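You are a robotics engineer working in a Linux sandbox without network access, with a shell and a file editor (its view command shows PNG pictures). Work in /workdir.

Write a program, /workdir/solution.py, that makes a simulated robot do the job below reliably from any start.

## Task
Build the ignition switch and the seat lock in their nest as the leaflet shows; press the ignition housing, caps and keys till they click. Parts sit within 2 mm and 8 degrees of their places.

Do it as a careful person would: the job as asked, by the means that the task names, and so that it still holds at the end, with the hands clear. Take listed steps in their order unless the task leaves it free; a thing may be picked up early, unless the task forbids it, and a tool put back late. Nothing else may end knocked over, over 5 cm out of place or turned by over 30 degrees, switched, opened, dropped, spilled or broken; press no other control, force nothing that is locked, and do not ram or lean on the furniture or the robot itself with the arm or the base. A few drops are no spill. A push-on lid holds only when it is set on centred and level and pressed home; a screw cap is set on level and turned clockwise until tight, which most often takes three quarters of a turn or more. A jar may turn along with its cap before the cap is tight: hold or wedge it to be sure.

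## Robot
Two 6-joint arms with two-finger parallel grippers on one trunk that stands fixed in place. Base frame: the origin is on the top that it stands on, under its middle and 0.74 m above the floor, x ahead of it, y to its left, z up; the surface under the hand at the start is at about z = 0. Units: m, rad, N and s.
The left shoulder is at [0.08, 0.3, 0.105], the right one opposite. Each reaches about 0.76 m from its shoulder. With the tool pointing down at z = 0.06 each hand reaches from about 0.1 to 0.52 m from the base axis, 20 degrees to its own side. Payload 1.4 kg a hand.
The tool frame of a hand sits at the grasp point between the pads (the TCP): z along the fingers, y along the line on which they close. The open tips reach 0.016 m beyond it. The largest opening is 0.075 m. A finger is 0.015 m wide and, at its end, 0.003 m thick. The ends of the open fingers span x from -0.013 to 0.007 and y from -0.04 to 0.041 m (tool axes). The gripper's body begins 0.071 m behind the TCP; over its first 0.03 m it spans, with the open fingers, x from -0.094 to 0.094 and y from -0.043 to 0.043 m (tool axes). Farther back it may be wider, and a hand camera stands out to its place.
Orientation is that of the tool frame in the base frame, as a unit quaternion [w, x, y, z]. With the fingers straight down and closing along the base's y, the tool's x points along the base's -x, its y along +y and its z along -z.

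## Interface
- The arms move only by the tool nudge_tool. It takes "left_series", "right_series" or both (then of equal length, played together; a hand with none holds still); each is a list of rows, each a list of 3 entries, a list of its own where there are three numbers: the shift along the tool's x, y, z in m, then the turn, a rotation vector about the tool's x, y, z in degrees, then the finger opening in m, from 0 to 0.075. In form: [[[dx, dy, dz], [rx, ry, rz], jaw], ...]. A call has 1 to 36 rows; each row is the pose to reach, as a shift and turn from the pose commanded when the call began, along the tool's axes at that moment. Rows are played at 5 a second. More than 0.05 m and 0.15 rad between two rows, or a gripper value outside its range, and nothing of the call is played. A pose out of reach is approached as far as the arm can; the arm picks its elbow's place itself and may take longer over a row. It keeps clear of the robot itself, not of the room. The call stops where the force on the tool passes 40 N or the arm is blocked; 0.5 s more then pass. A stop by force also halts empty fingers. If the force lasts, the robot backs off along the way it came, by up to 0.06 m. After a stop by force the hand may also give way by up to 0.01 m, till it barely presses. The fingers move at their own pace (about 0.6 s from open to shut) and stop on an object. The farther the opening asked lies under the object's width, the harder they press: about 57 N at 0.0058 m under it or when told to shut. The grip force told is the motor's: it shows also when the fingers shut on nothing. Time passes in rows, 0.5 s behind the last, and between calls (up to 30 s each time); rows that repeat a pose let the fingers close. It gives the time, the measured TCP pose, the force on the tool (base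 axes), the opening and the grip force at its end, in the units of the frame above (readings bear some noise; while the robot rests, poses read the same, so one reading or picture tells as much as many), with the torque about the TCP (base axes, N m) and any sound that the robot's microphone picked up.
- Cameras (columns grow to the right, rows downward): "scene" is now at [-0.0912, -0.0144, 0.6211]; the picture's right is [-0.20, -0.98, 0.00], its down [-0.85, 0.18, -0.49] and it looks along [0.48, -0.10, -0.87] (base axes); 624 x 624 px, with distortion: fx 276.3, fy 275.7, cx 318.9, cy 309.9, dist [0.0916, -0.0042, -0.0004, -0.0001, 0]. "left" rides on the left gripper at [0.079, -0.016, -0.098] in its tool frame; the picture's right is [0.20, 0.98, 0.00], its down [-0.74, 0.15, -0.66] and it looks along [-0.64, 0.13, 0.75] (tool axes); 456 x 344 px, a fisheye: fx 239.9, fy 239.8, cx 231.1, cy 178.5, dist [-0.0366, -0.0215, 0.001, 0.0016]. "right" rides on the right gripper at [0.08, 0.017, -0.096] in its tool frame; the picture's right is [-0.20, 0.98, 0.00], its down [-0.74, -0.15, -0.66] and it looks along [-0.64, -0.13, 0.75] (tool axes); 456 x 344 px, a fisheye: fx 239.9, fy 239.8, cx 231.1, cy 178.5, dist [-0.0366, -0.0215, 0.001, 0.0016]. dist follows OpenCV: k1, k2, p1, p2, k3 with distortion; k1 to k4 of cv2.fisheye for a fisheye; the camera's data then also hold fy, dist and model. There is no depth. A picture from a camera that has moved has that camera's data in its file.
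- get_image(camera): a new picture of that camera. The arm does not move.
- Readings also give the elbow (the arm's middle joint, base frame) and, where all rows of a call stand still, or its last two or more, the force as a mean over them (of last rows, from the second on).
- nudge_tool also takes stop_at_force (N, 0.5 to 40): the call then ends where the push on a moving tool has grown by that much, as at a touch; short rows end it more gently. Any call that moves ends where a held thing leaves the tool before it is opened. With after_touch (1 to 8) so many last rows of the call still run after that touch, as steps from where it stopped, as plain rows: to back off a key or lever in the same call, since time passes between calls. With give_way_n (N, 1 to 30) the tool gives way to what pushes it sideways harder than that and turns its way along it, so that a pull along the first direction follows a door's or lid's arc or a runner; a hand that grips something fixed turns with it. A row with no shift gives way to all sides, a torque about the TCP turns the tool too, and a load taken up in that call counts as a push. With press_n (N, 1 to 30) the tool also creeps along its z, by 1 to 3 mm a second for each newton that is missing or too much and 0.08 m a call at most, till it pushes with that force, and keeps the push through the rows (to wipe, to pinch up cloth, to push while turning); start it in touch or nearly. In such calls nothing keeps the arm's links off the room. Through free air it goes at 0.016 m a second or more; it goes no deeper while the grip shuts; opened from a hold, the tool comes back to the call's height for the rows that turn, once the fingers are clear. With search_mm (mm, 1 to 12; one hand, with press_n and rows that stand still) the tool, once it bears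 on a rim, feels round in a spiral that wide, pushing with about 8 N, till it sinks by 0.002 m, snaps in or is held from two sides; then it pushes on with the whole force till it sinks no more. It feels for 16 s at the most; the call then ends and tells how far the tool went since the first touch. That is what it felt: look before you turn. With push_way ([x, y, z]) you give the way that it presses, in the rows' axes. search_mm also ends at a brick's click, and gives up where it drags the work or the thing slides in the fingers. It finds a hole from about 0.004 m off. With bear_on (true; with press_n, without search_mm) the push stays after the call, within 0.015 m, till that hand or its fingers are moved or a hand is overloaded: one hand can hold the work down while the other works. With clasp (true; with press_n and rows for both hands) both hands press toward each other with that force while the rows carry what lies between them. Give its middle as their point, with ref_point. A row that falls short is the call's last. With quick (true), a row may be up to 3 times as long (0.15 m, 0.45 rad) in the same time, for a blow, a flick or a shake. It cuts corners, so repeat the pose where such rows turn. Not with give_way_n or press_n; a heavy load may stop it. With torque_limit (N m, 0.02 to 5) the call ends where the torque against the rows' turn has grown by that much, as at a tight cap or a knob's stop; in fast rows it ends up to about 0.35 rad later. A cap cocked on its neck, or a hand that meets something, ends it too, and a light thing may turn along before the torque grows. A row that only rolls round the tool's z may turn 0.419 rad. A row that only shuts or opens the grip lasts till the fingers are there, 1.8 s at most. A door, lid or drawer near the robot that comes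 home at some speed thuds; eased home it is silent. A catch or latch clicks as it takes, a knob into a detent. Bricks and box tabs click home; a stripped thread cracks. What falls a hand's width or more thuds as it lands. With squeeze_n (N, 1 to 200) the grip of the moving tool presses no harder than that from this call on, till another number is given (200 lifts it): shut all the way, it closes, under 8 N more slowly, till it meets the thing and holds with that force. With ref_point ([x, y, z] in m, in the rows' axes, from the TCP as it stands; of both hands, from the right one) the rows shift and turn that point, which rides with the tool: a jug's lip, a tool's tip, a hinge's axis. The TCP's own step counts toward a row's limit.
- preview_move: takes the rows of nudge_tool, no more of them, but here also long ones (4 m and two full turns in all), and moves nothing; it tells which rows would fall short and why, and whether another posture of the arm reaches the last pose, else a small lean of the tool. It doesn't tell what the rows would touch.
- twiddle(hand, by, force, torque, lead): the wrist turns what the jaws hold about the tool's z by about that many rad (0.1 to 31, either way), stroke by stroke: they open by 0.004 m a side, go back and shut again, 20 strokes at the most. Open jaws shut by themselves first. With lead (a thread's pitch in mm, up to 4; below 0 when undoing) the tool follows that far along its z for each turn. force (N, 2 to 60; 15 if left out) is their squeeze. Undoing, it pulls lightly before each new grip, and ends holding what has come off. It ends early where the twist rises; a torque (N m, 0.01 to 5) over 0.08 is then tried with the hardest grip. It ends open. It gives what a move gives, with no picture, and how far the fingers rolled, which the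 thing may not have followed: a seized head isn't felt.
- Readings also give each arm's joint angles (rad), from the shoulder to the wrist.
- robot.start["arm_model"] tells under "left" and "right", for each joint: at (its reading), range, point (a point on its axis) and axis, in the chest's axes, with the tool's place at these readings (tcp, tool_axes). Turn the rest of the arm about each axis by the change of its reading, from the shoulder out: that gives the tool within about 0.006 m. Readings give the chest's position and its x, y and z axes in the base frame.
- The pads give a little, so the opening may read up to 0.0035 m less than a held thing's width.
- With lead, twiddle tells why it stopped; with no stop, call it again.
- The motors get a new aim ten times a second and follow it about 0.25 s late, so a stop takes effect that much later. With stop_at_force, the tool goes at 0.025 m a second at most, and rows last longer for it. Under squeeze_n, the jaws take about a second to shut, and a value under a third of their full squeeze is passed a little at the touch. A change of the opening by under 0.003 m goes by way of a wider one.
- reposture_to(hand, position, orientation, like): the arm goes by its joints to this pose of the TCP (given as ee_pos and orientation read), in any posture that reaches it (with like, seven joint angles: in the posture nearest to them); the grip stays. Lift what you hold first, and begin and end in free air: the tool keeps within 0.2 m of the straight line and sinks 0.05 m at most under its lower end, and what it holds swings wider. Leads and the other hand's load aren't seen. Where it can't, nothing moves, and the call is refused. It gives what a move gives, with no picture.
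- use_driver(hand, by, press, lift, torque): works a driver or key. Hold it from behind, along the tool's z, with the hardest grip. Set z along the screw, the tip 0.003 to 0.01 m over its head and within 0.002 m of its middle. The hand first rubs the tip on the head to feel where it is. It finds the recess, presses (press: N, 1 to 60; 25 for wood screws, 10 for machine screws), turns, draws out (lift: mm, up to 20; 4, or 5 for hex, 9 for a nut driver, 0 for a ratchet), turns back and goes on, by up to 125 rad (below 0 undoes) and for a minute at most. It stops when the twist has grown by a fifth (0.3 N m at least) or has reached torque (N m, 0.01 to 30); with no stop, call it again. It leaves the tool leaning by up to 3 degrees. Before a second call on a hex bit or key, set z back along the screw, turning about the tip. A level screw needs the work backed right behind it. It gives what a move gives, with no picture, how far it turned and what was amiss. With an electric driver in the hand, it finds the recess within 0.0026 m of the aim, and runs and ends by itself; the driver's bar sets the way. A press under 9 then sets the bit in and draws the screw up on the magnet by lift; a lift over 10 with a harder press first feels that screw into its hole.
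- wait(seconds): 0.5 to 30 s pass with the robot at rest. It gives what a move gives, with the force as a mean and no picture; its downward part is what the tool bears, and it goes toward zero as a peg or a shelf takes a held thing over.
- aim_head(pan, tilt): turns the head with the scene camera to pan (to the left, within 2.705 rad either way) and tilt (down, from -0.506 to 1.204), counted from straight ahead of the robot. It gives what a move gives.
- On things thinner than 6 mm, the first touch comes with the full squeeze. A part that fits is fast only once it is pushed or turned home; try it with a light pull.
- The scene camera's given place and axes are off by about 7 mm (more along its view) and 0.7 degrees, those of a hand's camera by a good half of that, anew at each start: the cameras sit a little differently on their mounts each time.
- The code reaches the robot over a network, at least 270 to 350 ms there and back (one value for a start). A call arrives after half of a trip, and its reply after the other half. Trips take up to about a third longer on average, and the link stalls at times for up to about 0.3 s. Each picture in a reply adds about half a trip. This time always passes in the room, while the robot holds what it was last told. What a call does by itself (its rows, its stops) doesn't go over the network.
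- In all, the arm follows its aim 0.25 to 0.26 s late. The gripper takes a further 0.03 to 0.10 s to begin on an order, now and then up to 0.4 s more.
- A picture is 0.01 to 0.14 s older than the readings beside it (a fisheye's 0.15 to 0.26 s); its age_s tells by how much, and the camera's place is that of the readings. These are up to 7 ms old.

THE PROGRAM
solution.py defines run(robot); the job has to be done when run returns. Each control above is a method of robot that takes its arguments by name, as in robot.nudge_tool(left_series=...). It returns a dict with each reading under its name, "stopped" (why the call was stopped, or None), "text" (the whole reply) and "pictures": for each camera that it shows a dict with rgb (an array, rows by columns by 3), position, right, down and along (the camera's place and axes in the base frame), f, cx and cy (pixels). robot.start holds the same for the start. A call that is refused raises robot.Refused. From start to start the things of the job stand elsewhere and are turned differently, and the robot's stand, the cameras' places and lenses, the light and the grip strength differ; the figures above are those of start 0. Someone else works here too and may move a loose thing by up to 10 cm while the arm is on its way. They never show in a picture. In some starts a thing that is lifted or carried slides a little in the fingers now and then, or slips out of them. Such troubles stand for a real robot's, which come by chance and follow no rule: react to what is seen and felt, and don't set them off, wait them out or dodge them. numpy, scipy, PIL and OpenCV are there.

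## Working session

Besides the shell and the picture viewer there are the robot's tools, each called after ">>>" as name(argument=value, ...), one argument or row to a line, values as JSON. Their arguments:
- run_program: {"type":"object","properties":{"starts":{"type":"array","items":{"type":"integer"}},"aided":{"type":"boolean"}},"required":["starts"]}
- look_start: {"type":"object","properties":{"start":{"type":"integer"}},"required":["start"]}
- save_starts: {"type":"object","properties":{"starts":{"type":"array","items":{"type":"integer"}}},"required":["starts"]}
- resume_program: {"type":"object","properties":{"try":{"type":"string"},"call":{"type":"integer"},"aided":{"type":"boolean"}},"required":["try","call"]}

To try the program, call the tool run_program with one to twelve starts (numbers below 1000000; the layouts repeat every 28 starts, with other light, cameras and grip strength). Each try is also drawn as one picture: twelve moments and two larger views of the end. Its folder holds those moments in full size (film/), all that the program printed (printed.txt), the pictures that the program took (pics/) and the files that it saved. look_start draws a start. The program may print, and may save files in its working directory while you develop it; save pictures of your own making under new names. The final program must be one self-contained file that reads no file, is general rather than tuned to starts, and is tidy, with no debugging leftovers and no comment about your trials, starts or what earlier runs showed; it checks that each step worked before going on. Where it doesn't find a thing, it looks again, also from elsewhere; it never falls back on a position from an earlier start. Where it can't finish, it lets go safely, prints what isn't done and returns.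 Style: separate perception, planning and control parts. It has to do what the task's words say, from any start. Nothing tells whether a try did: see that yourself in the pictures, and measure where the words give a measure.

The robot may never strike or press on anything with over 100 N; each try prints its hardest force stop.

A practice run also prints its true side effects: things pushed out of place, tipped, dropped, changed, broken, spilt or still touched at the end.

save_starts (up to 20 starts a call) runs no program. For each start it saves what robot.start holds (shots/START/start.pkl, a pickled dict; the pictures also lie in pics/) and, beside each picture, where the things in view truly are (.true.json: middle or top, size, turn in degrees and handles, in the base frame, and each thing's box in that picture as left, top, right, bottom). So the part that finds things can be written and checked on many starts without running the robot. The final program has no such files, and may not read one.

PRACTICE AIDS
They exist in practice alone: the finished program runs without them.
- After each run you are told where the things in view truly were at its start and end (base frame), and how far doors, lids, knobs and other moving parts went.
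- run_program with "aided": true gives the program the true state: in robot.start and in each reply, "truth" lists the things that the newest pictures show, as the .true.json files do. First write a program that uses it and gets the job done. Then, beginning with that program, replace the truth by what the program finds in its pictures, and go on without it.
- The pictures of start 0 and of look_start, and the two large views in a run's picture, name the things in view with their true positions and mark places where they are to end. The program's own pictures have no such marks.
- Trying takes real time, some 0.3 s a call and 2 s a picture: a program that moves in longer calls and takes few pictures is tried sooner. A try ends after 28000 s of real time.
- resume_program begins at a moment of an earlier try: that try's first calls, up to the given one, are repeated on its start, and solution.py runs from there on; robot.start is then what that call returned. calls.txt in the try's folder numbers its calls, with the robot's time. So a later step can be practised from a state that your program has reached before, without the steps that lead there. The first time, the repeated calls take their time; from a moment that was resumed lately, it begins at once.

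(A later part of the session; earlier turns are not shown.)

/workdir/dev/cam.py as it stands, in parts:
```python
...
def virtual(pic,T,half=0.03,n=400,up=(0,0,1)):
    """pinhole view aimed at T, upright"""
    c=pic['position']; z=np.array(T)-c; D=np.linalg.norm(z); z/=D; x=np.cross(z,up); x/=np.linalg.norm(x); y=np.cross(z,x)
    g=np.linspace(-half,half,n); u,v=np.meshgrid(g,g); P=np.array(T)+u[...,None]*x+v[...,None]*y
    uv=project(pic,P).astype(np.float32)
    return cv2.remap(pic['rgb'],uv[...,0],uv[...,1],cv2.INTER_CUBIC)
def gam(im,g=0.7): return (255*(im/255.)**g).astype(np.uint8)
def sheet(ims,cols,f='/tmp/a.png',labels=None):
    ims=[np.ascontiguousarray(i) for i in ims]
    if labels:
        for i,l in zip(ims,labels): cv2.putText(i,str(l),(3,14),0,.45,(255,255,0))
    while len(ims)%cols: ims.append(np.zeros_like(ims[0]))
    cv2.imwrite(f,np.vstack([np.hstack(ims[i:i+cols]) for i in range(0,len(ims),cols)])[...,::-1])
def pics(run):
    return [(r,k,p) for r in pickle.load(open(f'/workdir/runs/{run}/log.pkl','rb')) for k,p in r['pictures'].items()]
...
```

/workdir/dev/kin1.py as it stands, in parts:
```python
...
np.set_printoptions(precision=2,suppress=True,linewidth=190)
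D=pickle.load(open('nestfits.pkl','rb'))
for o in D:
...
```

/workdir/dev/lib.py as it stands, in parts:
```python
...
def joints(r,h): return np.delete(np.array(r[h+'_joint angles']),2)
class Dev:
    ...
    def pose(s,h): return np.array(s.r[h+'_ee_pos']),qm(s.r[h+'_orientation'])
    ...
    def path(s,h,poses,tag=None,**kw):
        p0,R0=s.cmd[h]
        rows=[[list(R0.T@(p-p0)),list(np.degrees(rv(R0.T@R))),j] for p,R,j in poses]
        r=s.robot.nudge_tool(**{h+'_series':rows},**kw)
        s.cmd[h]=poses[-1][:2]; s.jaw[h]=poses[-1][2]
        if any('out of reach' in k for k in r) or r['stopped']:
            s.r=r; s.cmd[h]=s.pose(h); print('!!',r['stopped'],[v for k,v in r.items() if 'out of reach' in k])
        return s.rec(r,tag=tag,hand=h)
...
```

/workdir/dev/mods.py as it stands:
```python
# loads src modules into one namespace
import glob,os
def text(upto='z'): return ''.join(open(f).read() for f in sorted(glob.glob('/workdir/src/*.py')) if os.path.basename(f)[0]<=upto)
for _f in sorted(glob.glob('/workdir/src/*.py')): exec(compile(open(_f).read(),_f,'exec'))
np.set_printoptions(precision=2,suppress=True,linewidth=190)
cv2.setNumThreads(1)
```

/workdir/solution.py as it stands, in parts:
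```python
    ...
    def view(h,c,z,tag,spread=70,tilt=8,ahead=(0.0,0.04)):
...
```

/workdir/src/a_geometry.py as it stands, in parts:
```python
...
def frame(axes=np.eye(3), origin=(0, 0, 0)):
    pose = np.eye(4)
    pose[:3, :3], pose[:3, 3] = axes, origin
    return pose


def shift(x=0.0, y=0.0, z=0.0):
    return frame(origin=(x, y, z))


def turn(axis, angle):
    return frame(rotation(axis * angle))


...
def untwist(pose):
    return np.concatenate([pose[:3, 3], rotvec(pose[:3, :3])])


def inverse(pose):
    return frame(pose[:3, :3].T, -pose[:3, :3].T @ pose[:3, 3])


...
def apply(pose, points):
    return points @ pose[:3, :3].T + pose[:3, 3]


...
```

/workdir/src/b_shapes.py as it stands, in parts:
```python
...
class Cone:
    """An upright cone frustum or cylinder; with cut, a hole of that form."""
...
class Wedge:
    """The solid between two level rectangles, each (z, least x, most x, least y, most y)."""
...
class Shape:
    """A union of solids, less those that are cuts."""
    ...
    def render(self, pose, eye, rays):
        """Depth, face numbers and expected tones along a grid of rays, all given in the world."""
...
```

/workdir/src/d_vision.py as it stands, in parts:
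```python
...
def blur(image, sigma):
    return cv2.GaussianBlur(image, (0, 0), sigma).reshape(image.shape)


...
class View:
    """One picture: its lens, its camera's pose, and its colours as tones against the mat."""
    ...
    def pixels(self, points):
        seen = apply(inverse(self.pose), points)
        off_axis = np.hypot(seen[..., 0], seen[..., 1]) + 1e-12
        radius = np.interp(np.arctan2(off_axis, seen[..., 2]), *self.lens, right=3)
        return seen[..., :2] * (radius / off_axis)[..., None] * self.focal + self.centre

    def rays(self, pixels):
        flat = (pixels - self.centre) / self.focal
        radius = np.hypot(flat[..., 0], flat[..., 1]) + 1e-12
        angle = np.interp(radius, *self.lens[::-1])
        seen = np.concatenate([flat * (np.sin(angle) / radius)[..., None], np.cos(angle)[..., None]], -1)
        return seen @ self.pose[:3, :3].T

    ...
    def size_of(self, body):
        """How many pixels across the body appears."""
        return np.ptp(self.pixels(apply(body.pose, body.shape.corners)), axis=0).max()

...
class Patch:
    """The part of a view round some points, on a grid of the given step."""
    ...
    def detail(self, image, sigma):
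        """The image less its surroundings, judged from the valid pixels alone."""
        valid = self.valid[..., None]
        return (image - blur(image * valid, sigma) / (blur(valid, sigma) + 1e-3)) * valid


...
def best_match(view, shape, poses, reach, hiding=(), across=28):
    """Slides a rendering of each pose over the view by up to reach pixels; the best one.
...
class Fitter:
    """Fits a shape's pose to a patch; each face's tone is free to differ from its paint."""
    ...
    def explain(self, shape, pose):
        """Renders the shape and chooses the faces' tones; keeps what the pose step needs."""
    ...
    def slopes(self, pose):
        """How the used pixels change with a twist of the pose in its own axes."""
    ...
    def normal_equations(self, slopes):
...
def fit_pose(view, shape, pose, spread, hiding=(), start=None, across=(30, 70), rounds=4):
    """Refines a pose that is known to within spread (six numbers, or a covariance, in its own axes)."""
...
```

View /tmp/a.png

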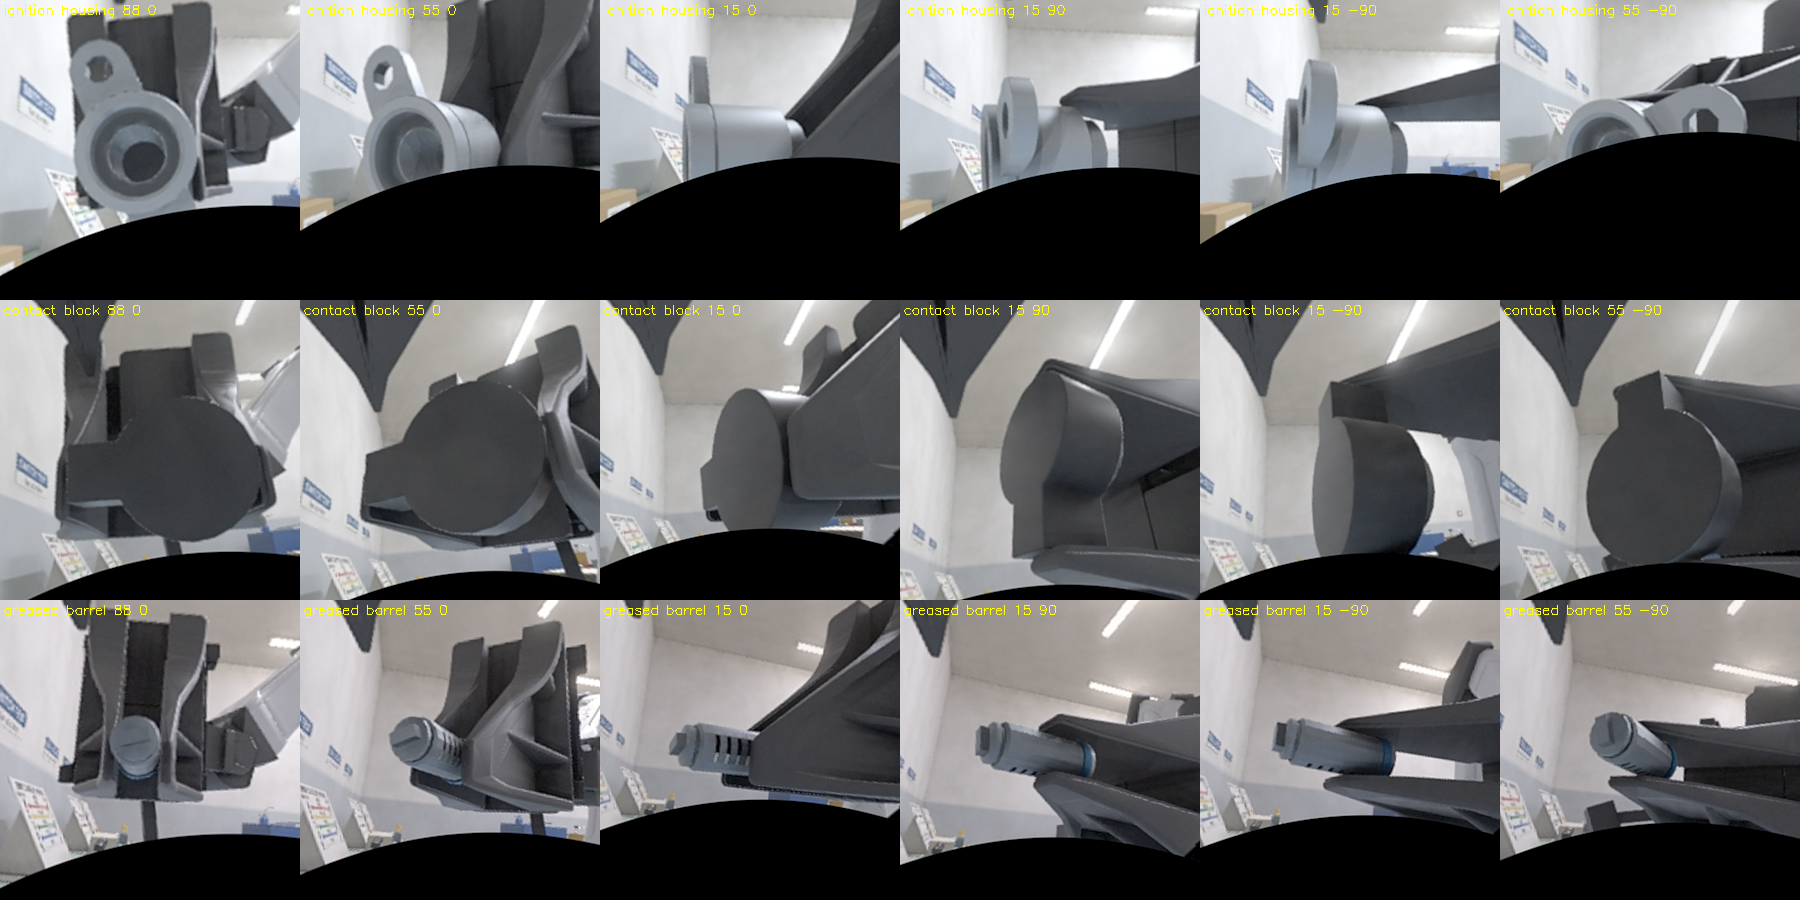

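```bash
cd /workdir/dev; cat > /tmp/v.py <<'E'
import sys; sys.path.insert(0,'/workdir/dev')
import cam, numpy as np, cv2
ims=[];L=[]
allp=[x for run in ('006_start4','006_start6','006_start12','006_start20') for x in cam.pics(run)]+[x for run in ('008_start2','008_start3') for x in cam.pics(run)]
for name in ('ignition housing','seat lock housing','contact block','silver face cap','black face cap'):
  n=0
  for r,k,p in allp:
    if r['tag']==name and n<6:
        c=[t['centre'] for t in r['truth'] if t['name']==name]
        if not c: continue
        if np.linalg.norm(np.array(c[0])-p['position'])>.16: continue
        ims.append(cam.gam(cam.virtual(p,c[0],.034,300),.7)); L.append(r['tag']); n+=1
  while n<6: ims.append(ims[0]*0); L.append(''); n+=1
cam.sheet(ims,6,labels=L)
E
python /tmp/v.py
```

```text
(no output)
```

View /tmp/a.png

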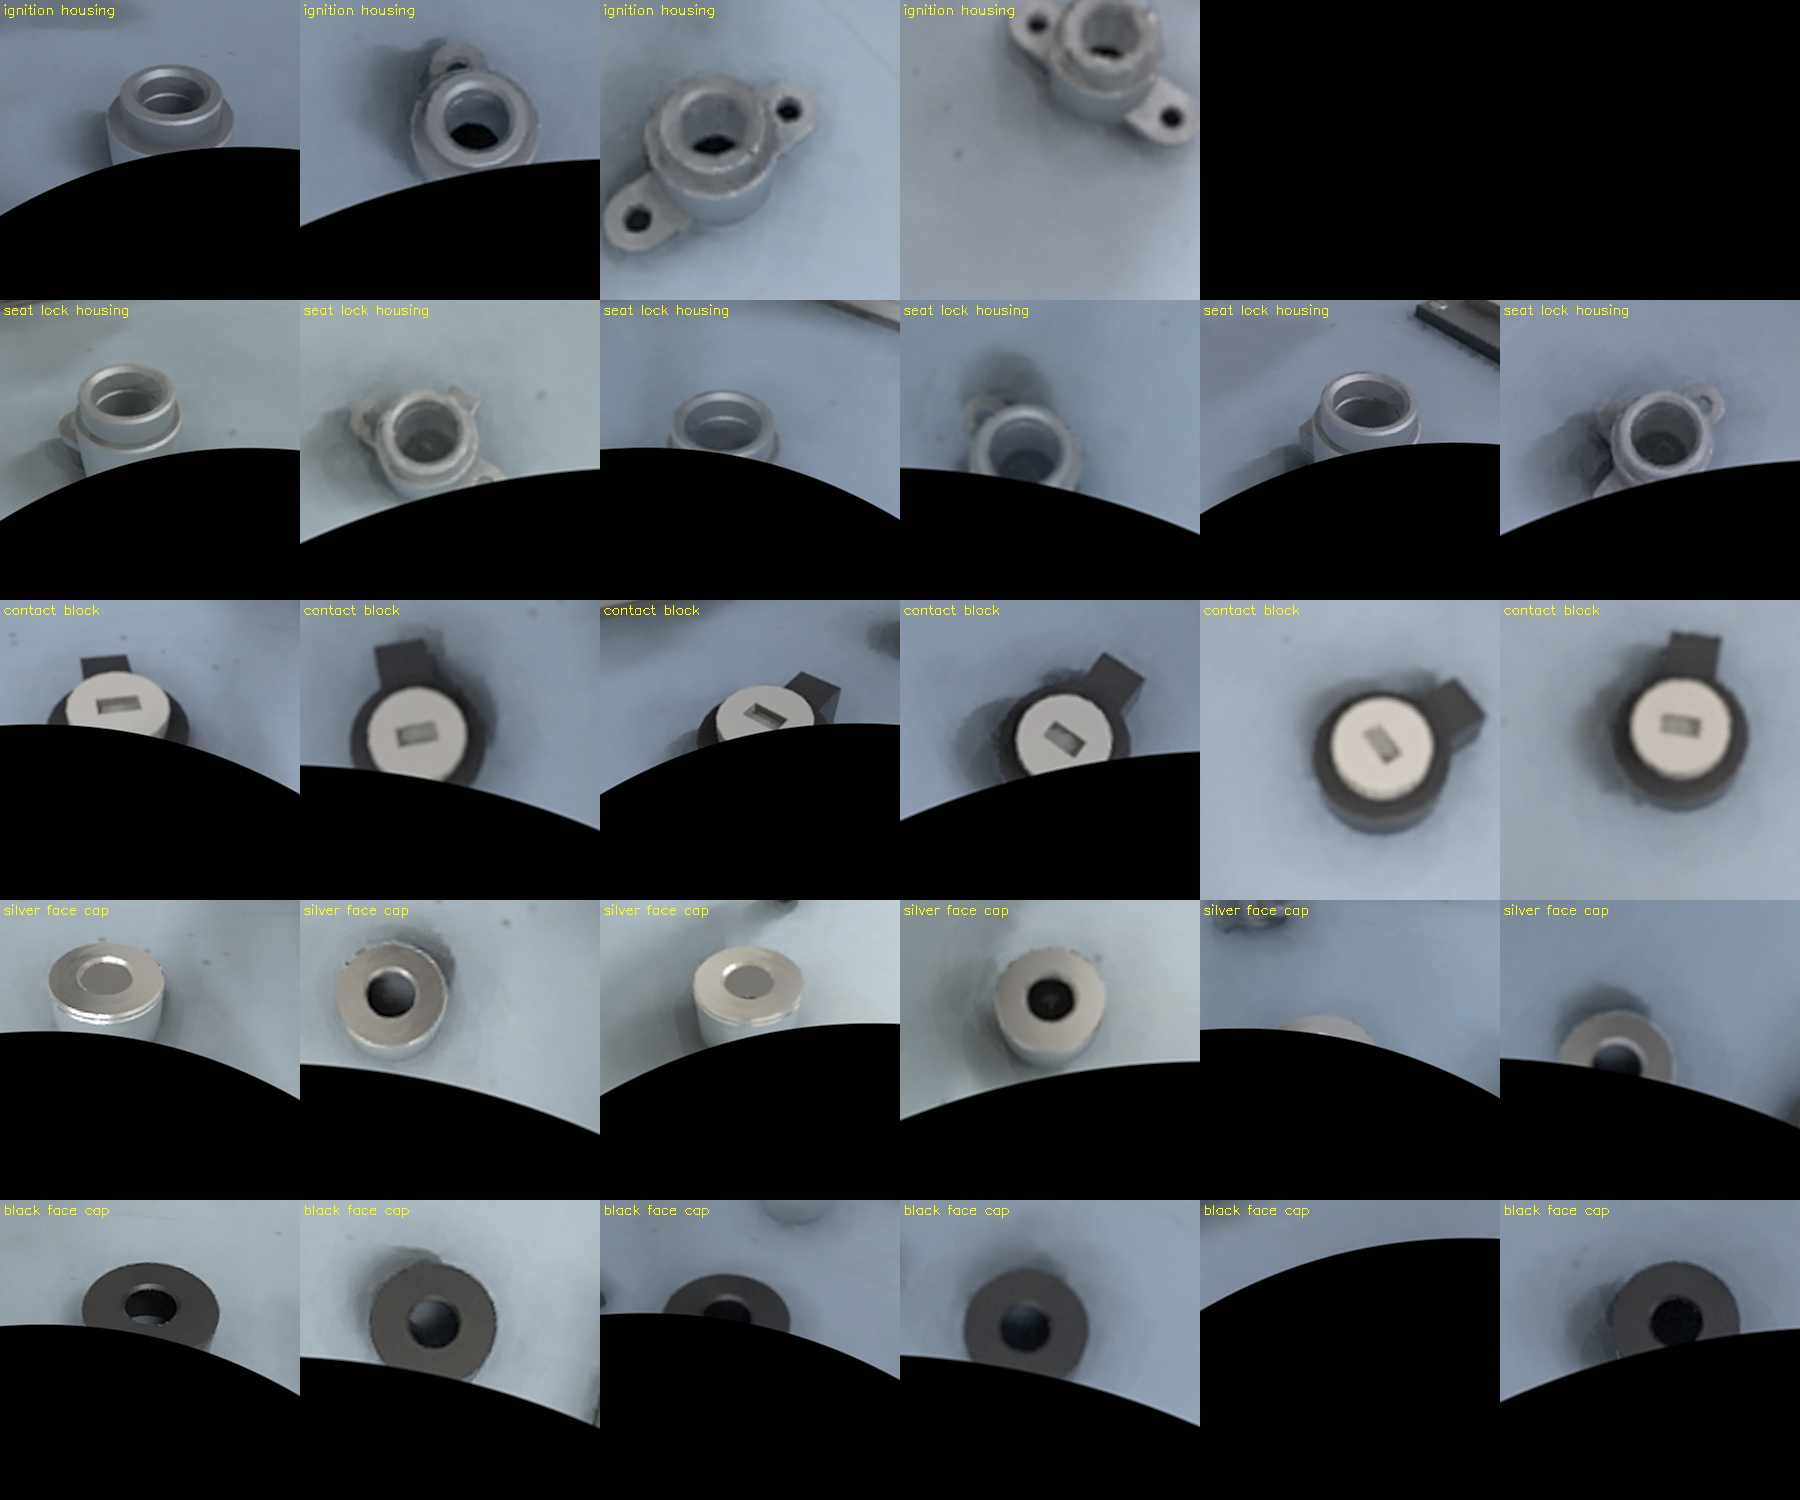

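```bash
cd /workdir/dev; cat > geom.py <<'E'
from mods import *
import json,os
PAINT=dict(base=((-.55,.2),(-.45,.28)),plate=((-.05,.55),(.28,.85)),floor=((-.5,.2),(-.45,.28)),label=((.15,.8),(.15,.8)),steel=((-.1,.1),(.05,.55)),
  zinc=((-.12,.12),(.0,.55)),bore=((-.25,.3),(-.6,.1)),black=((-.65,.08),(-.6,.25)),rotor=((.05,.6),(.35,.9)),slot=((-.15,.7),(.05,.8)),chrome=((-.03,.05),(0,.6)),
  blue=((-.15,-.6),(-.1,-.6)),dark=((-.75,.1),(-.75,.1)),finger=((-.62,.2),(-.58,.25)),barrel=((-.22,.12),(-.1,.6)),ear=((-.3,.1),(-.7,.1)),bow=((-.65,.08),(-.6,.2)))
G=dict(
nest=dict(bx=41.5,by=87.5,zb=2.7,px=30,py=70,zt=8.6,yi=32,ri=15.3,tw=6.45,tl=24.35,ys=-42,rs=11.3,lw=4.45,ll=17.35,pin=22,rp=2.3,zp=24,zq=28,l1w=23.2,l2w=17.3,lx=-35.9,lh=4.5,zf=3.2),
finger=dict(x0=4,b0=-9,t0=2,x1=4.5,b1=-16,t1=6.5,z1=-2,x2=7,b2=-38,t2=24,z2=-45,x3=8,b3=-42,t3=24,i1=0,i2=1.5,zt=16),
block=dict(r=15,h=14,rr=10.5,hr=19,tw=6,tl=24,th=13,sl=4.4,sw=2.1,sd=15.5),
ignition=dict(r=14,h=21.5,rn=11,hn=29,rb=6.8,rc=7.8,hc=25,rt=8.8,hd=28,ey=22,er=7.5,e0=0,e1=3.5,eh=3.2),
seat=dict(r=11,h=21.5,rn=10,hn=29,rb=6.8,rc=7.8,hc=25,rt=8.6,hd=28,ey=16,er=5,e0=12,e1=15,eh=2.2,ll=17,lw=4,lh=10,fl=4),
barrel=dict(r=6.4,z0=3,z1=28,rb=7.3,z2=30.5,rh=7.5,h=34,sl=4.2,sw=1.3,tl=4,tw=1.5),
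black=dict(r=14,h=16,rh=5.5,rt=6,hi=13,ri=11.3),
silver=dict(r=12,h=15,rh=5.2,rt=6,hi=12,ri=10.3),
key=dict(bw=12,bt=3,z0=29,z1=35,z2=45,h=51,w0=7,w3=7,lw=3.7,lt=1),
holder=dict(bx=13,by=48,zb=2.7,px=12,py=36,zt=25,sl=4.3,sw=1.4,sy=21),
stand=dict(bx=13,by=48,zb=2.7,px=12,py=36,zt=15,r=7,sy=21),
)
if os.path.exists('/workdir/dev/geom.json'):
    J=json.load(open('/workdir/dev/geom.json'))
    for k,v in J['G'].items(): G[k].update({a:b for a,b in v.items() if a in G[k]})
    PAINT.update(J['P'])
def store(names=(),paints=()):
    J=json.load(open('/workdir/dev/geom.json')) if os.path.exists('/workdir/dev/geom.json') else dict(G={},P={})
    for n in names: J['G'][n]={a:round(float(b),2) for a,b in G[n].items()}
    for n in paints: J['P'][n]=np.round(PAINT[n],2).tolist()
    json.dump(J,open('/workdir/dev/geom.json','w'))
class NP(Paint): pass
def P(n):
    p=NP(*map(tuple,PAINT[n])); p.name=n; return p
def make(name,g=None,jaw=0):
    g=type('G',(),G[name] if g is None else g)
    if name=='nest':
        s=[block(P('base'),0,g.zb,g.bx,g.by),block(P('plate'),g.zb,g.zt,g.px,g.py),
           Cone(P('floor'),g.zf,g.zt+.01,g.ri,y=g.yi,cut=True),block(P('floor'),g.zf,g.zt+.01,g.tl/2,g.tw,x=-g.tl/2,y=g.yi,cut=True),
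           Cone(P('floor'),g.zf,g.zt+.01,g.rs,y=g.ys,cut=True),block(P('floor'),g.zf,g.zt+.01,g.ll/2,g.lw,x=g.ll/2,y=g.ys,cut=True),
           block(P('label'),g.zb,g.zb+.1,g.lh,g.l1w,x=g.lx,y=g.yi),block(P('label'),g.zb,g.zb+.1,g.lh,g.l2w,x=g.lx,y=g.ys)]+[Cone(P('steel'),g.zt,g.zp,g.rp,y=g.yi+a*g.pin) for a in(-1,1)]
    if name=='finger':
        L=[(-72,g.b3,g.x3,g.i2,g.t3),(g.z2,g.b2,g.x2,g.i2,g.t2),(g.z1,g.b1,g.x1,g.i1,g.t1),(g.zt,g.b0,g.x0,0,g.t0)]; s=[]; j=jaw*500
        for a in(1,-1):
            M=[(z,b,x,*sorted([a*(j+i),a*(j+t)])) for z,b,x,i,t in L]; s+=[Wedge(P('finger'),u,v) for u,v in zip(M,M[1:])]
    if name=='block':
        s=[Cone(P('black'),0,g.h,g.r),block(P('black'),0,g.th,g.tl/2,g.tw,x=-g.tl/2),Cone(P('rotor'),g.h,g.hr,g.rr),block(P('slot'),g.sd,40,g.sw,g.sl,cut=True)]
    if name in('ignition','seat'):
        s=[Cone(P('zinc'),0,g.h,g.r),Cone(P('zinc'),g.h,g.hn,g.rn),Cone(P('bore'),g.fl if name=='seat' else .2,g.hc+.1,g.rb,cut=True),Cone(P('zinc'),g.hc,g.hd+.01,g.rc,cut=True),Cone(P('zinc'),g.hd,g.hn+.01,g.rc,g.rt,cut=True),
           block(P('zinc'),g.e0,g.e1-.01,g.er,g.ey)]
        for a in(-1,1): s+=[Cone(P('zinc'),g.e0,g.e1,g.er,y=a*g.ey),Cone(P('ear'),g.e0+(.1 if name=='ignition' else -.1),g.e1+.1,g.eh,y=a*g.ey,cut=True)]
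        if name=='seat': s+=[block(P('zinc'),0,g.lh,g.ll/2-4,g.lw,x=g.ll/2+4)]
    if name=='barrel':
        s=[block(P('barrel'),0,g.z0,g.tw,g.tl),Cone(P('barrel'),g.z0,g.z1,g.r),Cone(P('blue'),g.z1,g.z2,g.rb),Cone(P('barrel'),g.z2,g.h,g.rh),block(P('dark'),g.h-6,40,g.sl,g.sw,cut=True)]
    if name in('black','silver'):
        p=P('black' if name=='black' else 'chrome')
        s=[Cone(p,0,g.h,g.r),Cone(P('dark'),.1,g.hi,g.ri,cut=True),Cone(p,g.hi-.1,g.h,g.rh,cut=True),Cone(p,g.h-.8,g.h+.01,g.rh,g.rt,cut=True)]
    if name=='key':
        L=[(z,-w,w,-g.bt,g.bt) for z,w in((g.z0,g.w0),(g.z1,g.bw),(g.z2,g.bw),(g.h,g.w3))]
        s=[Wedge(P('bow'),u,v) for u,v in zip(L,L[1:])]+[block(P('steel'),0,g.z0,g.lw,g.lt)]
    if name in('holder','stand'):
        s=[block(P('base'),0,g.zb,g.bx,g.by),block(P('plate'),g.zb,g.zt,g.px,g.py)]+[block(P('dark'),6,60,g.sl,g.sw,y=a*g.sy,cut=True) if name=='holder' else Cone(P('floor'),3,60,g.r,y=a*g.sy,cut=True) for a in(-1,1)]
    return Shape(s)
import cam,lib,pickle
def load(run,tags=None):
    out=[]
    for i,(r,k,p) in enumerate(cam.pics(run)):
        if k=='scene' or (tags and not r['tag'].startswith(tags)): continue
        v=View(p); v.hand=k; v.run=run; v.tag=r['tag']; st=r['state']; v.truth=r['truth']; v.i=i; v.read=v.pose.copy()
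        v.tool=frame(lib.qm(st[k+'_orientation']),st[k+'_ee_pos']); v.jaw=st[k+'_opening']; v.q=lib.joints(st,k); v.state=st
        v.fingers=[Body(make('finger',jaw=v.jaw),v.tool)]
        out.append(v)
    return out
def things(run):
    s=int(run.split('start')[1])%28; return json.load(open(f'/workdir/shots/{s}/pics/000_scene.true.json'))['things']
def nestpos(run):
    key=max([t['centre'] for t in things(run) if t['name']=='scooter key'],key=lambda c:c[1]); return shift(key[0]-.043,key[1]+.223,0)
def overlay(v,shape,pose,size=300,both=False,pad=8):
    uv=v.pixels(apply(pose,shape.corners)); c=(uv.min(0)+uv.max(0))/2; h=np.ptp(uv,axis=0).max()/2+pad; g=np.linspace(-h,h,size); grid=np.dstack(np.meshgrid(g,g))+c
    im=cam.gam(np.clip(cv2.remap(v.rgb,grid.astype(np.float32),None,cv2.INTER_CUBIC),0,255),.75); d,f,t=shape.render(pose,v.eye,v.rays(grid).astype(np.float32))
    e=np.zeros(f.shape,bool); e[1:]|=f[1:]!=f[:-1]; e[:,1:]|=f[:,1:]!=f[:,:-1]; e&=(np.add.outer(np.arange(size),np.arange(size))%6<3); o=im.copy(); o[e]=(255,40,40)
    return np.vstack([im,o]) if both else o
E
cat > t1.py <<'E'
from geom import *
import time
sh=make('nest'); D=pickle.load(open('nestfits.pkl','rb')); ims=[]
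for run in ('008_start2','008_start5'):
  for v in load(run,('nest',))[::2]:
    t0=time.time(); N=nestpos(run)
    m=best_match(v,sh,[N@turn(Z,a*DEG) for a in(-4,0,4)],45,v.fingers,across=50); t1=time.time()
    f=fit_pose(v,sh,m.pose,[.01]*3+[.1]*3,v.fingers,across=(40,80,160)); t2=time.time()
    o=[o for o in D if o['run']==run and o['i']==v.i][0]; e=untwist(inverse(v.pose@o['T'])@f.pose)
    print(v.hand,'%.2f like %.2f vis %.2f'%(m.score,f.likeness,f.visible),e[:3]/MM,e[3:]/DEG,np.sqrt(np.diag(np.linalg.inv(f.information)))/np.repeat([MM,DEG],3),'%.2f %.2f'%(t1-t0,t2-t1))
    if len(ims)<4: ims+=[overlay(v,sh,f.pose,450),overlay(v,*v.fingers[0],450)]
cam.sheet(ims,4)
E
OMP_NUM_THREADS=1 python t1.py
```

```text
right 0.69 like 0.82 vis 0.85 [-0.1622 -0.0193  0.1006] [ 0.1543  0.4998 -0.0564] [0.0236 0.0427 0.1086 0.0958 0.1679 0.0357] 0.03 0.30
right 0.88 like 0.83 vis 1.00 [-0.6594  0.0112  0.8475] [ 0.4531 -0.231   0.161 ] [0.0661 0.0353 0.1033 0.0893 0.1085 0.047 ] 0.03 0.30
right 0.39 like 0.92 vis 0.79 [-0.2289 -0.3462 -0.4444] [ 1.0886  0.1276 -0.3419] [0.1688 0.4202 0.8433 0.6488 0.9613 0.2837] 0.02 0.09
right 0.82 like 0.84 vis 0.96 [-0.0916  0.0368  0.2172] [-0.0132  0.046  -0.0283] [0.0243 0.0281 0.0679 0.0678 0.1276 0.0249] 0.03 0.40
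right 0.81 like 0.84 vis 0.91 [-0.0894 -0.0118  0.1868] [-0.0522 -0.0216  0.0092] [0.0212 0.0242 0.0592 0.0719 0.1335 0.0233] 0.04 0.42
left 0.82 like 0.78 vis 0.97 [-0.8687  1.136   1.8866] [0.6889 0.7964 0.2447] [0.0513 0.0584 0.0923 0.061  0.1014 0.0292] 0.03 0.40
left 0.82 like 0.85 vis 0.90 [-0.2234 -0.0401  0.4942] [0.3618 0.0793 0.0872] [0.0379 0.0278 0.0761 0.068  0.1058 0.0304] 0.03 0.38
left 0.88 like 0.85 vis 0.97 [-0.1811 -0.1084  0.2282] [ 0.0446 -0.3581 -0.0341] [0.0354 0.0234 0.0637 0.0757 0.1045 0.0327] 0.04 0.39
left 0.72 like 0.86 vis 0.84 [-0.0443 -0.1476  0.0345] [0.1759 0.1178 0.0908] [0.033  0.0377 0.0988 0.0839 0.1337 0.0297] 0.03 0.40
left 0.87 like 0.84 vis 0.91 [-0.3276 -0.0605  0.4884] [ 0.2566 -0.1966  0.0505] [0.0371 0.0257 0.0649 0.0643 0.093  0.0321] 0.03 0.38
right 0.79 like 0.83 vis 1.00 [-0.6176 -0.0637  0.5167] [ 0.4183 -0.0182  0.1279] [0.0478 0.0285 0.0684 0.0785 0.0999 0.0454] 0.02 0.27
right 0.81 like 0.83 vis 0.86 [-0.441  -0.0996  0.6703] [-0.1619 -0.444   0.0254] [0.0442 0.0257 0.0867 0.0717 0.1173 0.0342] 0.03 0.32
right 0.79 like 0.85 vis 0.92 [-0.0291 -0.0917  0.1616] [0.204  0.1329 0.0249] [0.0243 0.0211 0.0616 0.0812 0.1312 0.0255] 0.03 0.35
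right 0.77 like 0.85 vis 0.93 [-0.2542 -0.0761  0.476 ] [-0.0777 -0.0077  0.0627] [0.0336 0.025  0.0649 0.0638 0.0951 0.0264] 0.03 0.37
right 0.86 like 0.86 vis 0.97 [-0.0474 -0.0597  0.2049] [0.2223 0.0036 0.0902] [0.0348 0.0227 0.0713 0.0833 0.1221 0.0322] 0.02 0.33
left 0.70 like 0.83 vis 1.00 [-0.3907 -0.0422  0.3067] [ 0.0224 -0.3999  0.0706] [0.0358 0.0271 0.0475 0.0625 0.0812 0.0384] 0.03 0.27
left 0.52 like 0.72 vis 0.90 [-0.3107  0.2414  0.6907] [0.2971 0.4396 0.1108] [0.0391 0.0444 0.0768 0.0579 0.1073 0.0287] 0.03 0.37
left 0.86 like 0.83 vis 1.00 [-0.243  -0.0671  0.6839] [ 0.5968 -0.1237  0.0788] [0.0434 0.0266 0.0808 0.0826 0.1159 0.0367] 0.03 0.25
left 0.74 like 0.81 vis 0.94 [-0.2932  0.0155  0.5127] [ 0.2593 -0.1291  0.0648] [0.0382 0.0286 0.0663 0.0726 0.1119 0.0326] 0.03 0.31
left 0.47 like 0.86 vis 0.83 [-0.0778  0.0509  0.2344] [0.0041 0.0692 0.0579] [0.0279 0.0453 0.0838 0.0621 0.1134 0.0289] 0.03 0.30
```

View /tmp/a.png

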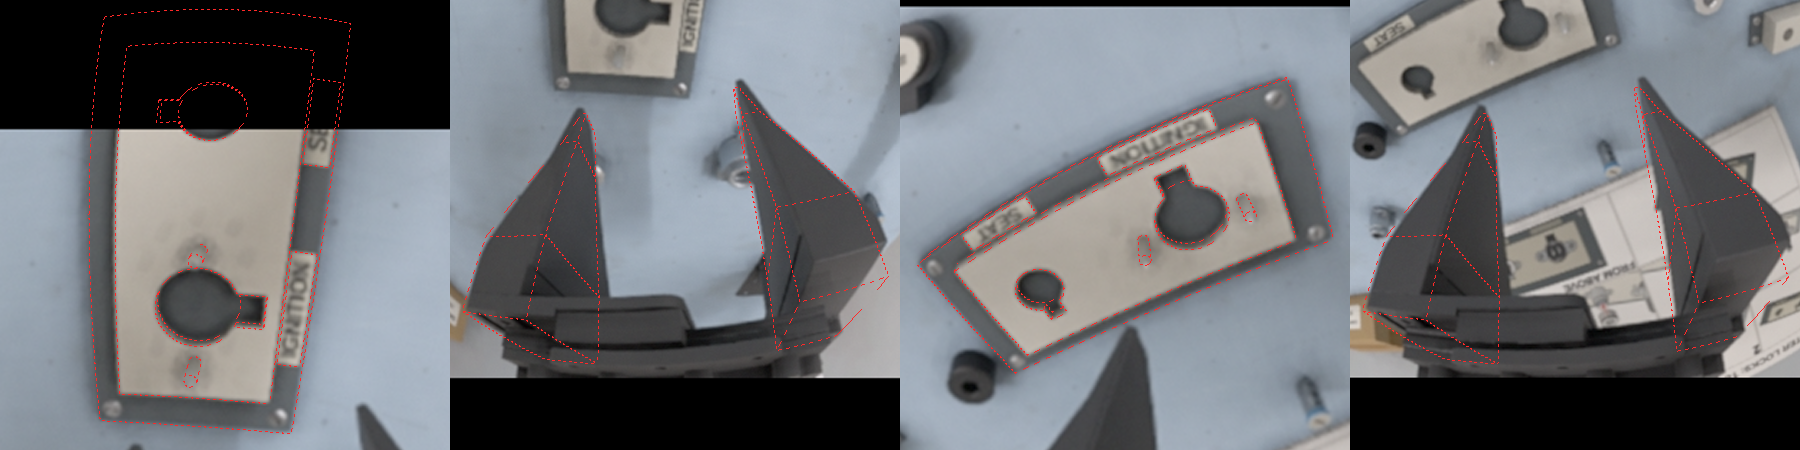

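```bash
cd /workdir/dev; cat > ba.py <<'E'
from geom import *
def image(F,shape,pose):
    p=F.patch; _,face,tones=shape.render(pose,p.view.eye,p.rays); off=np.zeros((len(shape.faces)+1,2),np.float32); off[F.faces]=F.repaint
    return p.detail(blur(tones+off[face],F.sigma),F.SURROUND)[F.used]
def step(name,items,free,across=90,damp=1.,paints=True,d=.3):
    """items: dict(v,pose,prior(6 spread),prior_pose,hide,jaw)"""
    H=np.eye(len(free))/damp**2; b=np.zeros(len(free)); PA={}; like=[]
    for it in items:
        v=it['v']; sh=make(name,jaw=v.jaw)
        f=fit_pose(v,sh,it['p0'],it['spread'],it['hide'],start=it['pose'],across=(across,)); it['pose']=pose=f.pose; it['fit']=f; like.append(f.likeness)
        if f.likeness<it.get('min',.4): continue
        st=max(.6,v.size_of(Body(sh,pose))/across); F=Fitter(Patch(v,apply(pose,sh.corners),7*st,st,it['hide'])); F.explain(sh,pose)
        if free:
            J=np.stack([(image(F,make(name,{**G[name],k:G[name][k]+d},v.jaw),pose)-image(F,make(name,{**G[name],k:G[name][k]-d},v.jaw),pose))/(2*d) for k in free],-1)
            A,g=F.normal_equations(np.concatenate([F.slopes(pose),J],-1)); pr=np.diag(1/np.square(it['spread'])); A[:6,:6]+=pr; g[:6]-=pr@untwist(inverse(it['p0'])@pose)
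            K=A[6:,:6]@np.linalg.inv(A[:6,:6]); H+=A[6:,6:]-K@A[:6,6:]; b+=g[6:]-K@g[:6]
        if paints:   # regress tones on paint basis
            names=sorted({s.paint.name for s in sh.solids}); keep=sh.paints.copy(); lay=[]; own=np.array([s.paint.name for s in sh.solids for _ in s.faces])
            for n in names:
                sh.paints=(own==n)[:,None,None]*np.eye(2,dtype=np.float32); lay.append(sh.render(pose,v.eye,F.patch.rays)[2])
            B=F.patch.detail(blur(np.dstack(lay),F.sigma),6)[F.used]; y=F.patch.detail(blur(F.patch.tones,.6),6)[F.used]
            PA['A']=PA.get('A',0)+B.T@B; PA['b']=PA.get('b',0)+B.T@y
    if free:
        x=np.clip(np.linalg.solve(H,b),-1,1)
        for k,e in zip(free,x): G[name][k]+=e
    if paints and PA:
        p0=np.array([PAINT[n] for n in names]).reshape(-1,2); x=np.linalg.solve(PA['A']+5*np.eye(len(p0)),PA['b']+5*p0).reshape(-1,2,2)
        for n,p in zip(names,x): PAINT[n]=p.round(2).tolist()
    print(name,'like %.3f'%np.median(like),' '.join('%s=%.2f'%(k,G[name][k]) for k in free),flush=True)
    return names if paints and PA else []
E
cat > t2.py <<'E'
from ba import *
import sys
R=['008_start%d'%s for s in (2,3,5,8,10,14,15,18)]
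if sys.argv[1]=='nest':
    D=pickle.load(open('nestfits.pkl','rb')); items=[]
    for run in R:
        for v in load(run,('nest',))[::4]:
            o=[o for o in D if o['run']==run and o['i']==v.i][0]; T=v.pose@o['T']; items.append(dict(v=v,pose=T,p0=T,spread=[.01]*3+[.1]*3,hide=v.fingers))
    for i in range(4): n=step('nest',items,[k for k in G['nest'] if k not in('py','zq','zp','rp')] if i else [],across=200)
    print({k:PAINT[k] for k in n}); store(['nest'],n)
else:
    items=[]
    for run in R:
        for v in load(run,('black','silver','greased','ign','seat'))[::5]: items.append(dict(v=v,pose=v.tool,p0=v.tool,spread=[.003]*3+[.005]*3,hide=[]))
    for it in items:
        v=it['v']; sh=make('finger',jaw=v.jaw); v.valid[235:]=0; m=best_match(v,sh,[v.tool],15,across=80); it['pose']=fit_pose(v,sh,v.tool,it['spread'],start=m.pose,across=(50,100)).pose
    for i in range(8): n=step('finger',items,[k for k in G['finger'] if k not in('zt','x3','b3','t3')],across=200,damp=.7)
    print({k:PAINT[k] for k in n}); store(['finger'],n)
    E=np.array([untwist(inverse(it['p0'])@it['pose']) for it in items])/np.repeat([MM,DEG],3); print(E.mean(0),E.std(0))
    for it,e in list(zip(items,E))[:24]: print(it['v'].run,it['v'].hand,'%.3f'%it['v'].jaw,e.round(2),'%.2f'%it['fit'].likeness)
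    cam.sheet([overlay(it['v'],make('finger',jaw=it['v'].jaw),it['pose'],600) for it in items[:3]],3)
E
export OMP_NUM_THREADS=1; (time python t2.py nest) > /tmp/n.txt 2>&1 & (time python t2.py finger) > /tmp/f.txt 2>&1; wait; cat /tmp/n.txt /tmp/f.txt
```

```text
nest like 0.800 
nest like 0.802 bx=41.66 by=87.60 zb=2.69 px=30.05 zt=8.60 yi=31.98 ri=15.28 tw=6.42 tl=24.28 ys=-41.98 rs=11.26 lw=4.41 ll=17.31 pin=21.91 l1w=23.27 l2w=17.25 lx=-35.90 lh=4.73 zf=3.26
nest like 0.815 bx=41.77 by=87.65 zb=2.68 px=30.08 zt=8.60 yi=31.96 ri=15.27 tw=6.42 tl=24.28 ys=-41.98 rs=11.24 lw=4.38 ll=17.30 pin=21.82 l1w=23.30 l2w=17.23 lx=-35.90 lh=4.83 zf=3.28
nest like 0.821 bx=41.85 by=87.69 zb=2.68 px=30.10 zt=8.61 yi=31.95 ri=15.27 tw=6.42 tl=24.30 ys=-41.98 rs=11.23 lw=4.37 ll=17.30 pin=21.76 l1w=23.31 l2w=17.23 lx=-35.91 lh=4.88 zf=3.30
{'base': [[-0.6, -0.05], [-0.19, 0.16]], 'floor': [[-0.06, 0.45], [-0.25, 0.14]], 'label': [[0.33, 0.63], [0.22, 0.57]], 'plate': [[0.01, 0.45], [0.55, 0.68]], 'steel': [[0.35, 0.56], [0.51, 0.51]]}

real	4m9.636s
user	4m6.452s
sys	0m0.549s
finger like 0.445 x0=4.52 b0=-8.71 t0=2.36 x1=4.63 b1=-16.13 t1=6.55 z1=-1.98 x2=6.94 b2=-38.20 t2=23.85 z2=-45.09 i1=-0.10 i2=1.63
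finger like 0.474 x0=5.09 b0=-8.50 t0=2.80 x1=4.80 b1=-16.38 t1=6.54 z1=-2.05 x2=6.87 b2=-38.31 t2=23.76 z2=-45.15 i1=-0.15 i2=1.76
finger like 0.505 x0=5.67 b0=-8.22 t0=3.10 x1=4.93 b1=-16.70 t1=6.50 z1=-2.06 x2=6.84 b2=-38.36 t2=23.67 z2=-45.19 i1=-0.17 i2=1.92
finger like 0.560 x0=6.05 b0=-8.12 t0=3.22 x1=5.00 b1=-16.84 t1=6.50 z1=-2.12 x2=6.82 b2=-38.71 t2=23.61 z2=-45.21 i1=-0.18 i2=2.07
finger like 0.567 x0=6.41 b0=-7.92 t0=3.22 x1=5.07 b1=-17.10 t1=6.49 z1=-2.14 x2=6.80 b2=-38.78 t2=23.54 z2=-45.28 i1=-0.19 i2=2.21
finger like 0.595 x0=6.70 b0=-7.72 t0=3.15 x1=5.15 b1=-17.41 t1=6.47 z1=-2.20 x2=6.76 b2=-38.84 t2=23.50 z2=-45.32 i1=-0.19 i2=2.37
finger like 0.617 x0=7.00 b0=-7.57 t0=3.09 x1=5.25 b1=-17.71 t1=6.45 z1=-2.29 x2=6.74 b2=-39.07 t2=23.47 z2=-45.32 i1=-0.16 i2=2.49
finger like 0.615 x0=7.23 b0=-7.48 t0=3.01 x1=5.32 b1=-17.90 t1=6.43 z1=-2.36 x2=6.75 b2=-39.33 t2=23.42 z2=-45.35 i1=-0.14 i2=2.64
{'finger': [[-0.52, -0.04], [-0.58, 0.25]]}
[ 0.8104 -0.7148 -1.9146  0.0109  0.8778 -0.2517] [3.8502 2.2906 4.0808 0.3478 0.309  0.6216]
008_start2 right 0.044 [ 3.03  1.99 -5.52  0.06  1.    0.14] 0.69
008_start2 right 0.075 [ 2.81  1.79 -4.06 -0.02  0.77 -0.03] 0.73
008_start2 left 0.060 [ 1.21  1.4  -3.74  0.08  0.68 -0.56] 0.73
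008_start3 right 0.075 [-2.58 -2.03 -3.49 -0.03  0.76 -0.09] 0.80
008_start3 left 0.045 [-5.6  -2.77  3.66 -0.26  0.81 -1.15] 0.67
008_start3 left 0.045 [-5.47 -2.64  3.87 -0.11  1.05 -0.8 ] 0.70
008_start3 left 0.010 [-0.02 -3.67 -0.64 -0.53  0.76 -0.24] 0.50
008_start5 right 0.060 [-5.74  0.06  4.   -0.16  0.86  0.01] 0.61
008_start5 right 0.045 [-5.28  0.13  3.43 -0.14  1.03  0.26] 0.60
008_start5 left 0.075 [ 7.68 -3.42 -2.98  0.39  1.16 -0.84] 0.71
008_start8 right 0.074 [ 0.06  0.16 -1.83 -0.28  1.24  0.13] 0.72
008_start8 left 0.031 [ 4.12 -2.26 -0.98  0.09  0.75  0.18] 0.52
008_start8 left 0.060 [ 3.55 -2.68  1.47 -0.    1.07 -0.34] 0.64
008_start8 left 0.011 [ 7.52 -3.65 -5.83 -0.47  0.5  -1.35] 0.65
008_start10 right 0.045 [ 2.07 -0.55 -2.64 -0.23  0.98  0.2 ] 0.58
008_start10 left 0.030 [ 4.35  1.61 -7.74  0.66  1.16 -0.48] 0.64
008_start10 left 0.045 [ 4.81  2.36 -7.99  0.35  1.04 -0.71] 0.61
008_start10 left 0.010 [  6.53   1.79 -12.03   0.     1.16  -1.62] 0.44
008_start14 right 0.060 [-0.94 -2.7  -3.71 -0.34  0.73  0.04] 0.64
008_start14 left 0.010 [ 2.53 -0.18  4.28 -0.71 -0.08  0.39] 0.58
008_start14 left 0.010 [ 2.1  -0.62  5.   -0.4   0.36 -0.05] 0.39
008_start14 left 0.010 [ 4.71 -0.49 -2.38 -0.02  0.59 -1.35] 0.59
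008_start15 right 0.010 [-1.44 -1.19 -0.02 -0.08  0.83  0.61] 0.65
008_start15 left 0.060 [-3.4  -4.05 -3.37  0.5   0.9  -0.65] 0.71

real	4m0.138s
user	3m57.314s
sys	0m0.698s
```

View /tmp/a.png

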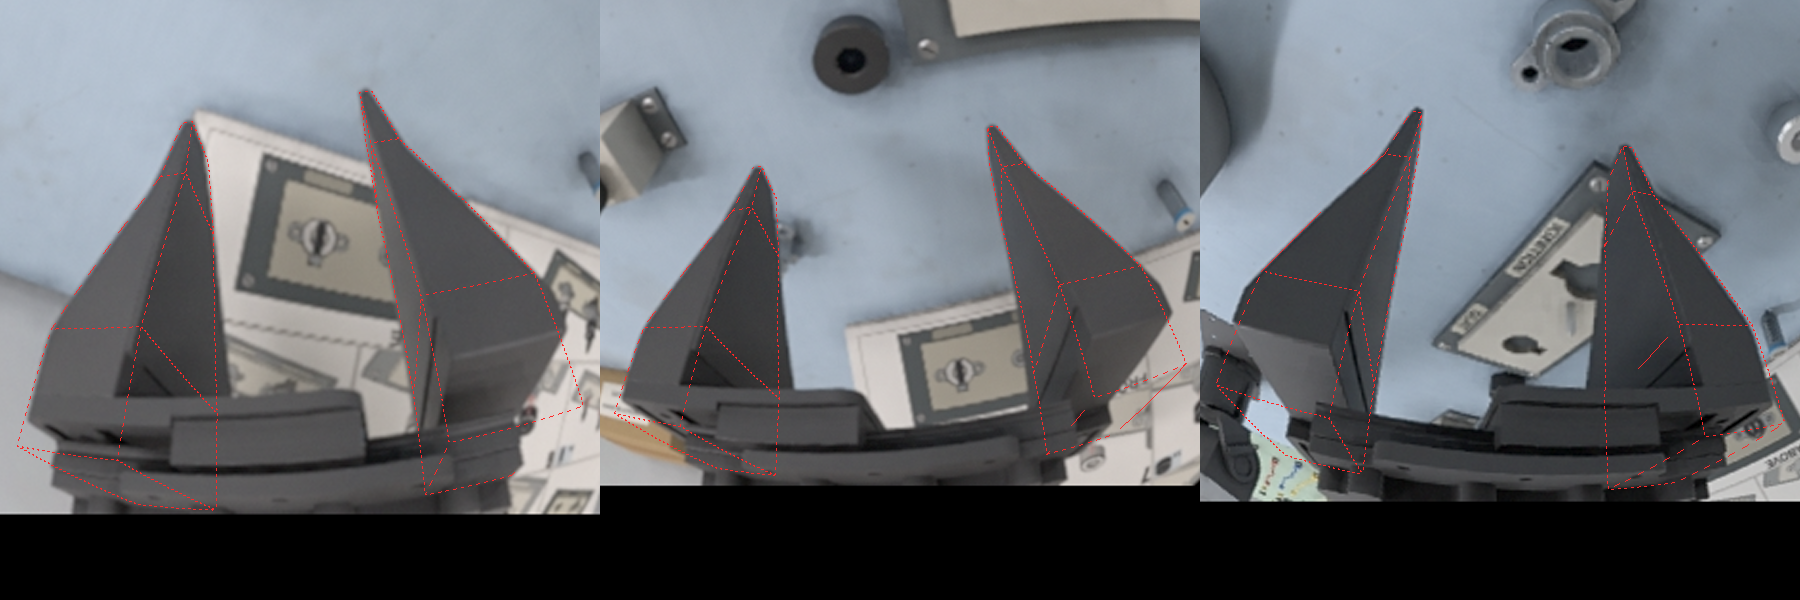

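```bash
cd /workdir/dev; cat > /tmp/p.py <<'E'
import sys; sys.path.insert(0,'/workdir/dev')
from geom import *
import cProfile,pstats
sh=make('nest'); run='008_start2'; V=load(run,('nest',))[6:9]; N=nestpos(run)
def f():
  for v in V:
    m=best_match(v,sh,[N@turn(Z,a*DEG) for a in(-4,0,4)],45,v.fingers,across=50)
    f=fit_pose(v,sh,m.pose,[.01]*3+[.1]*3,v.fingers,across=(40,80,160))
cProfile.run('f()','/tmp/prof'); pstats.Stats('/tmp/prof').sort_stats('tottime').print_stats(14)
E
OMP_NUM_THREADS=1 python /tmp/p.py | tail -22 | cut -c1-150; nproc; lscpu | grep -E 'Model name|MHz'
```

```text
         30503 function calls in 1.277 seconds

   Ordered by: internal time
   List reduced from 192 to 14 due to restriction <14>

   ncalls  tottime  percall  cumtime  percall filename:lineno(function)
      238    0.177    0.001    0.177    0.001 {GaussianBlur}
       32    0.161    0.005    0.703    0.022 /workdir/src/d_vision.py:157(explain)
      371    0.094    0.000    0.193    0.001 /workdir/src/b_shapes.py:60(span)
       32    0.078    0.002    0.285    0.009 /workdir/src/d_vision.py:180(slopes)
       53    0.072    0.001    0.335    0.006 /workdir/src/b_shapes.py:89(cast)
       85    0.071    0.001    0.194    0.002 /workdir/src/d_vision.py:95(detail)
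       53    0.067    0.001    0.429    0.008 /workdir/src/b_shapes.py:107(render)
      289    0.060    0.000    0.060    0.000 {method 'argmax' of 'numpy.ndarray' objects}
       96    0.049    0.001    0.062    0.001 /workdir/src/d_vision.py:184(<genexpr>)
     1344    0.046    0.000    0.046    0.000 {method 'reduce' of 'numpy.ufunc' objects}
       32    0.043    0.001    0.049    0.002 /workdir/src/d_vision.py:191(normal_equations)
      164    0.036    0.000    0.041    0.000 /workdir/src/b_shapes.py:25(span)
      135    0.028    0.000    0.028    0.000 {method 'argmin' of 'numpy.ndarray' objects}


2bash: lscpu: command not found
```

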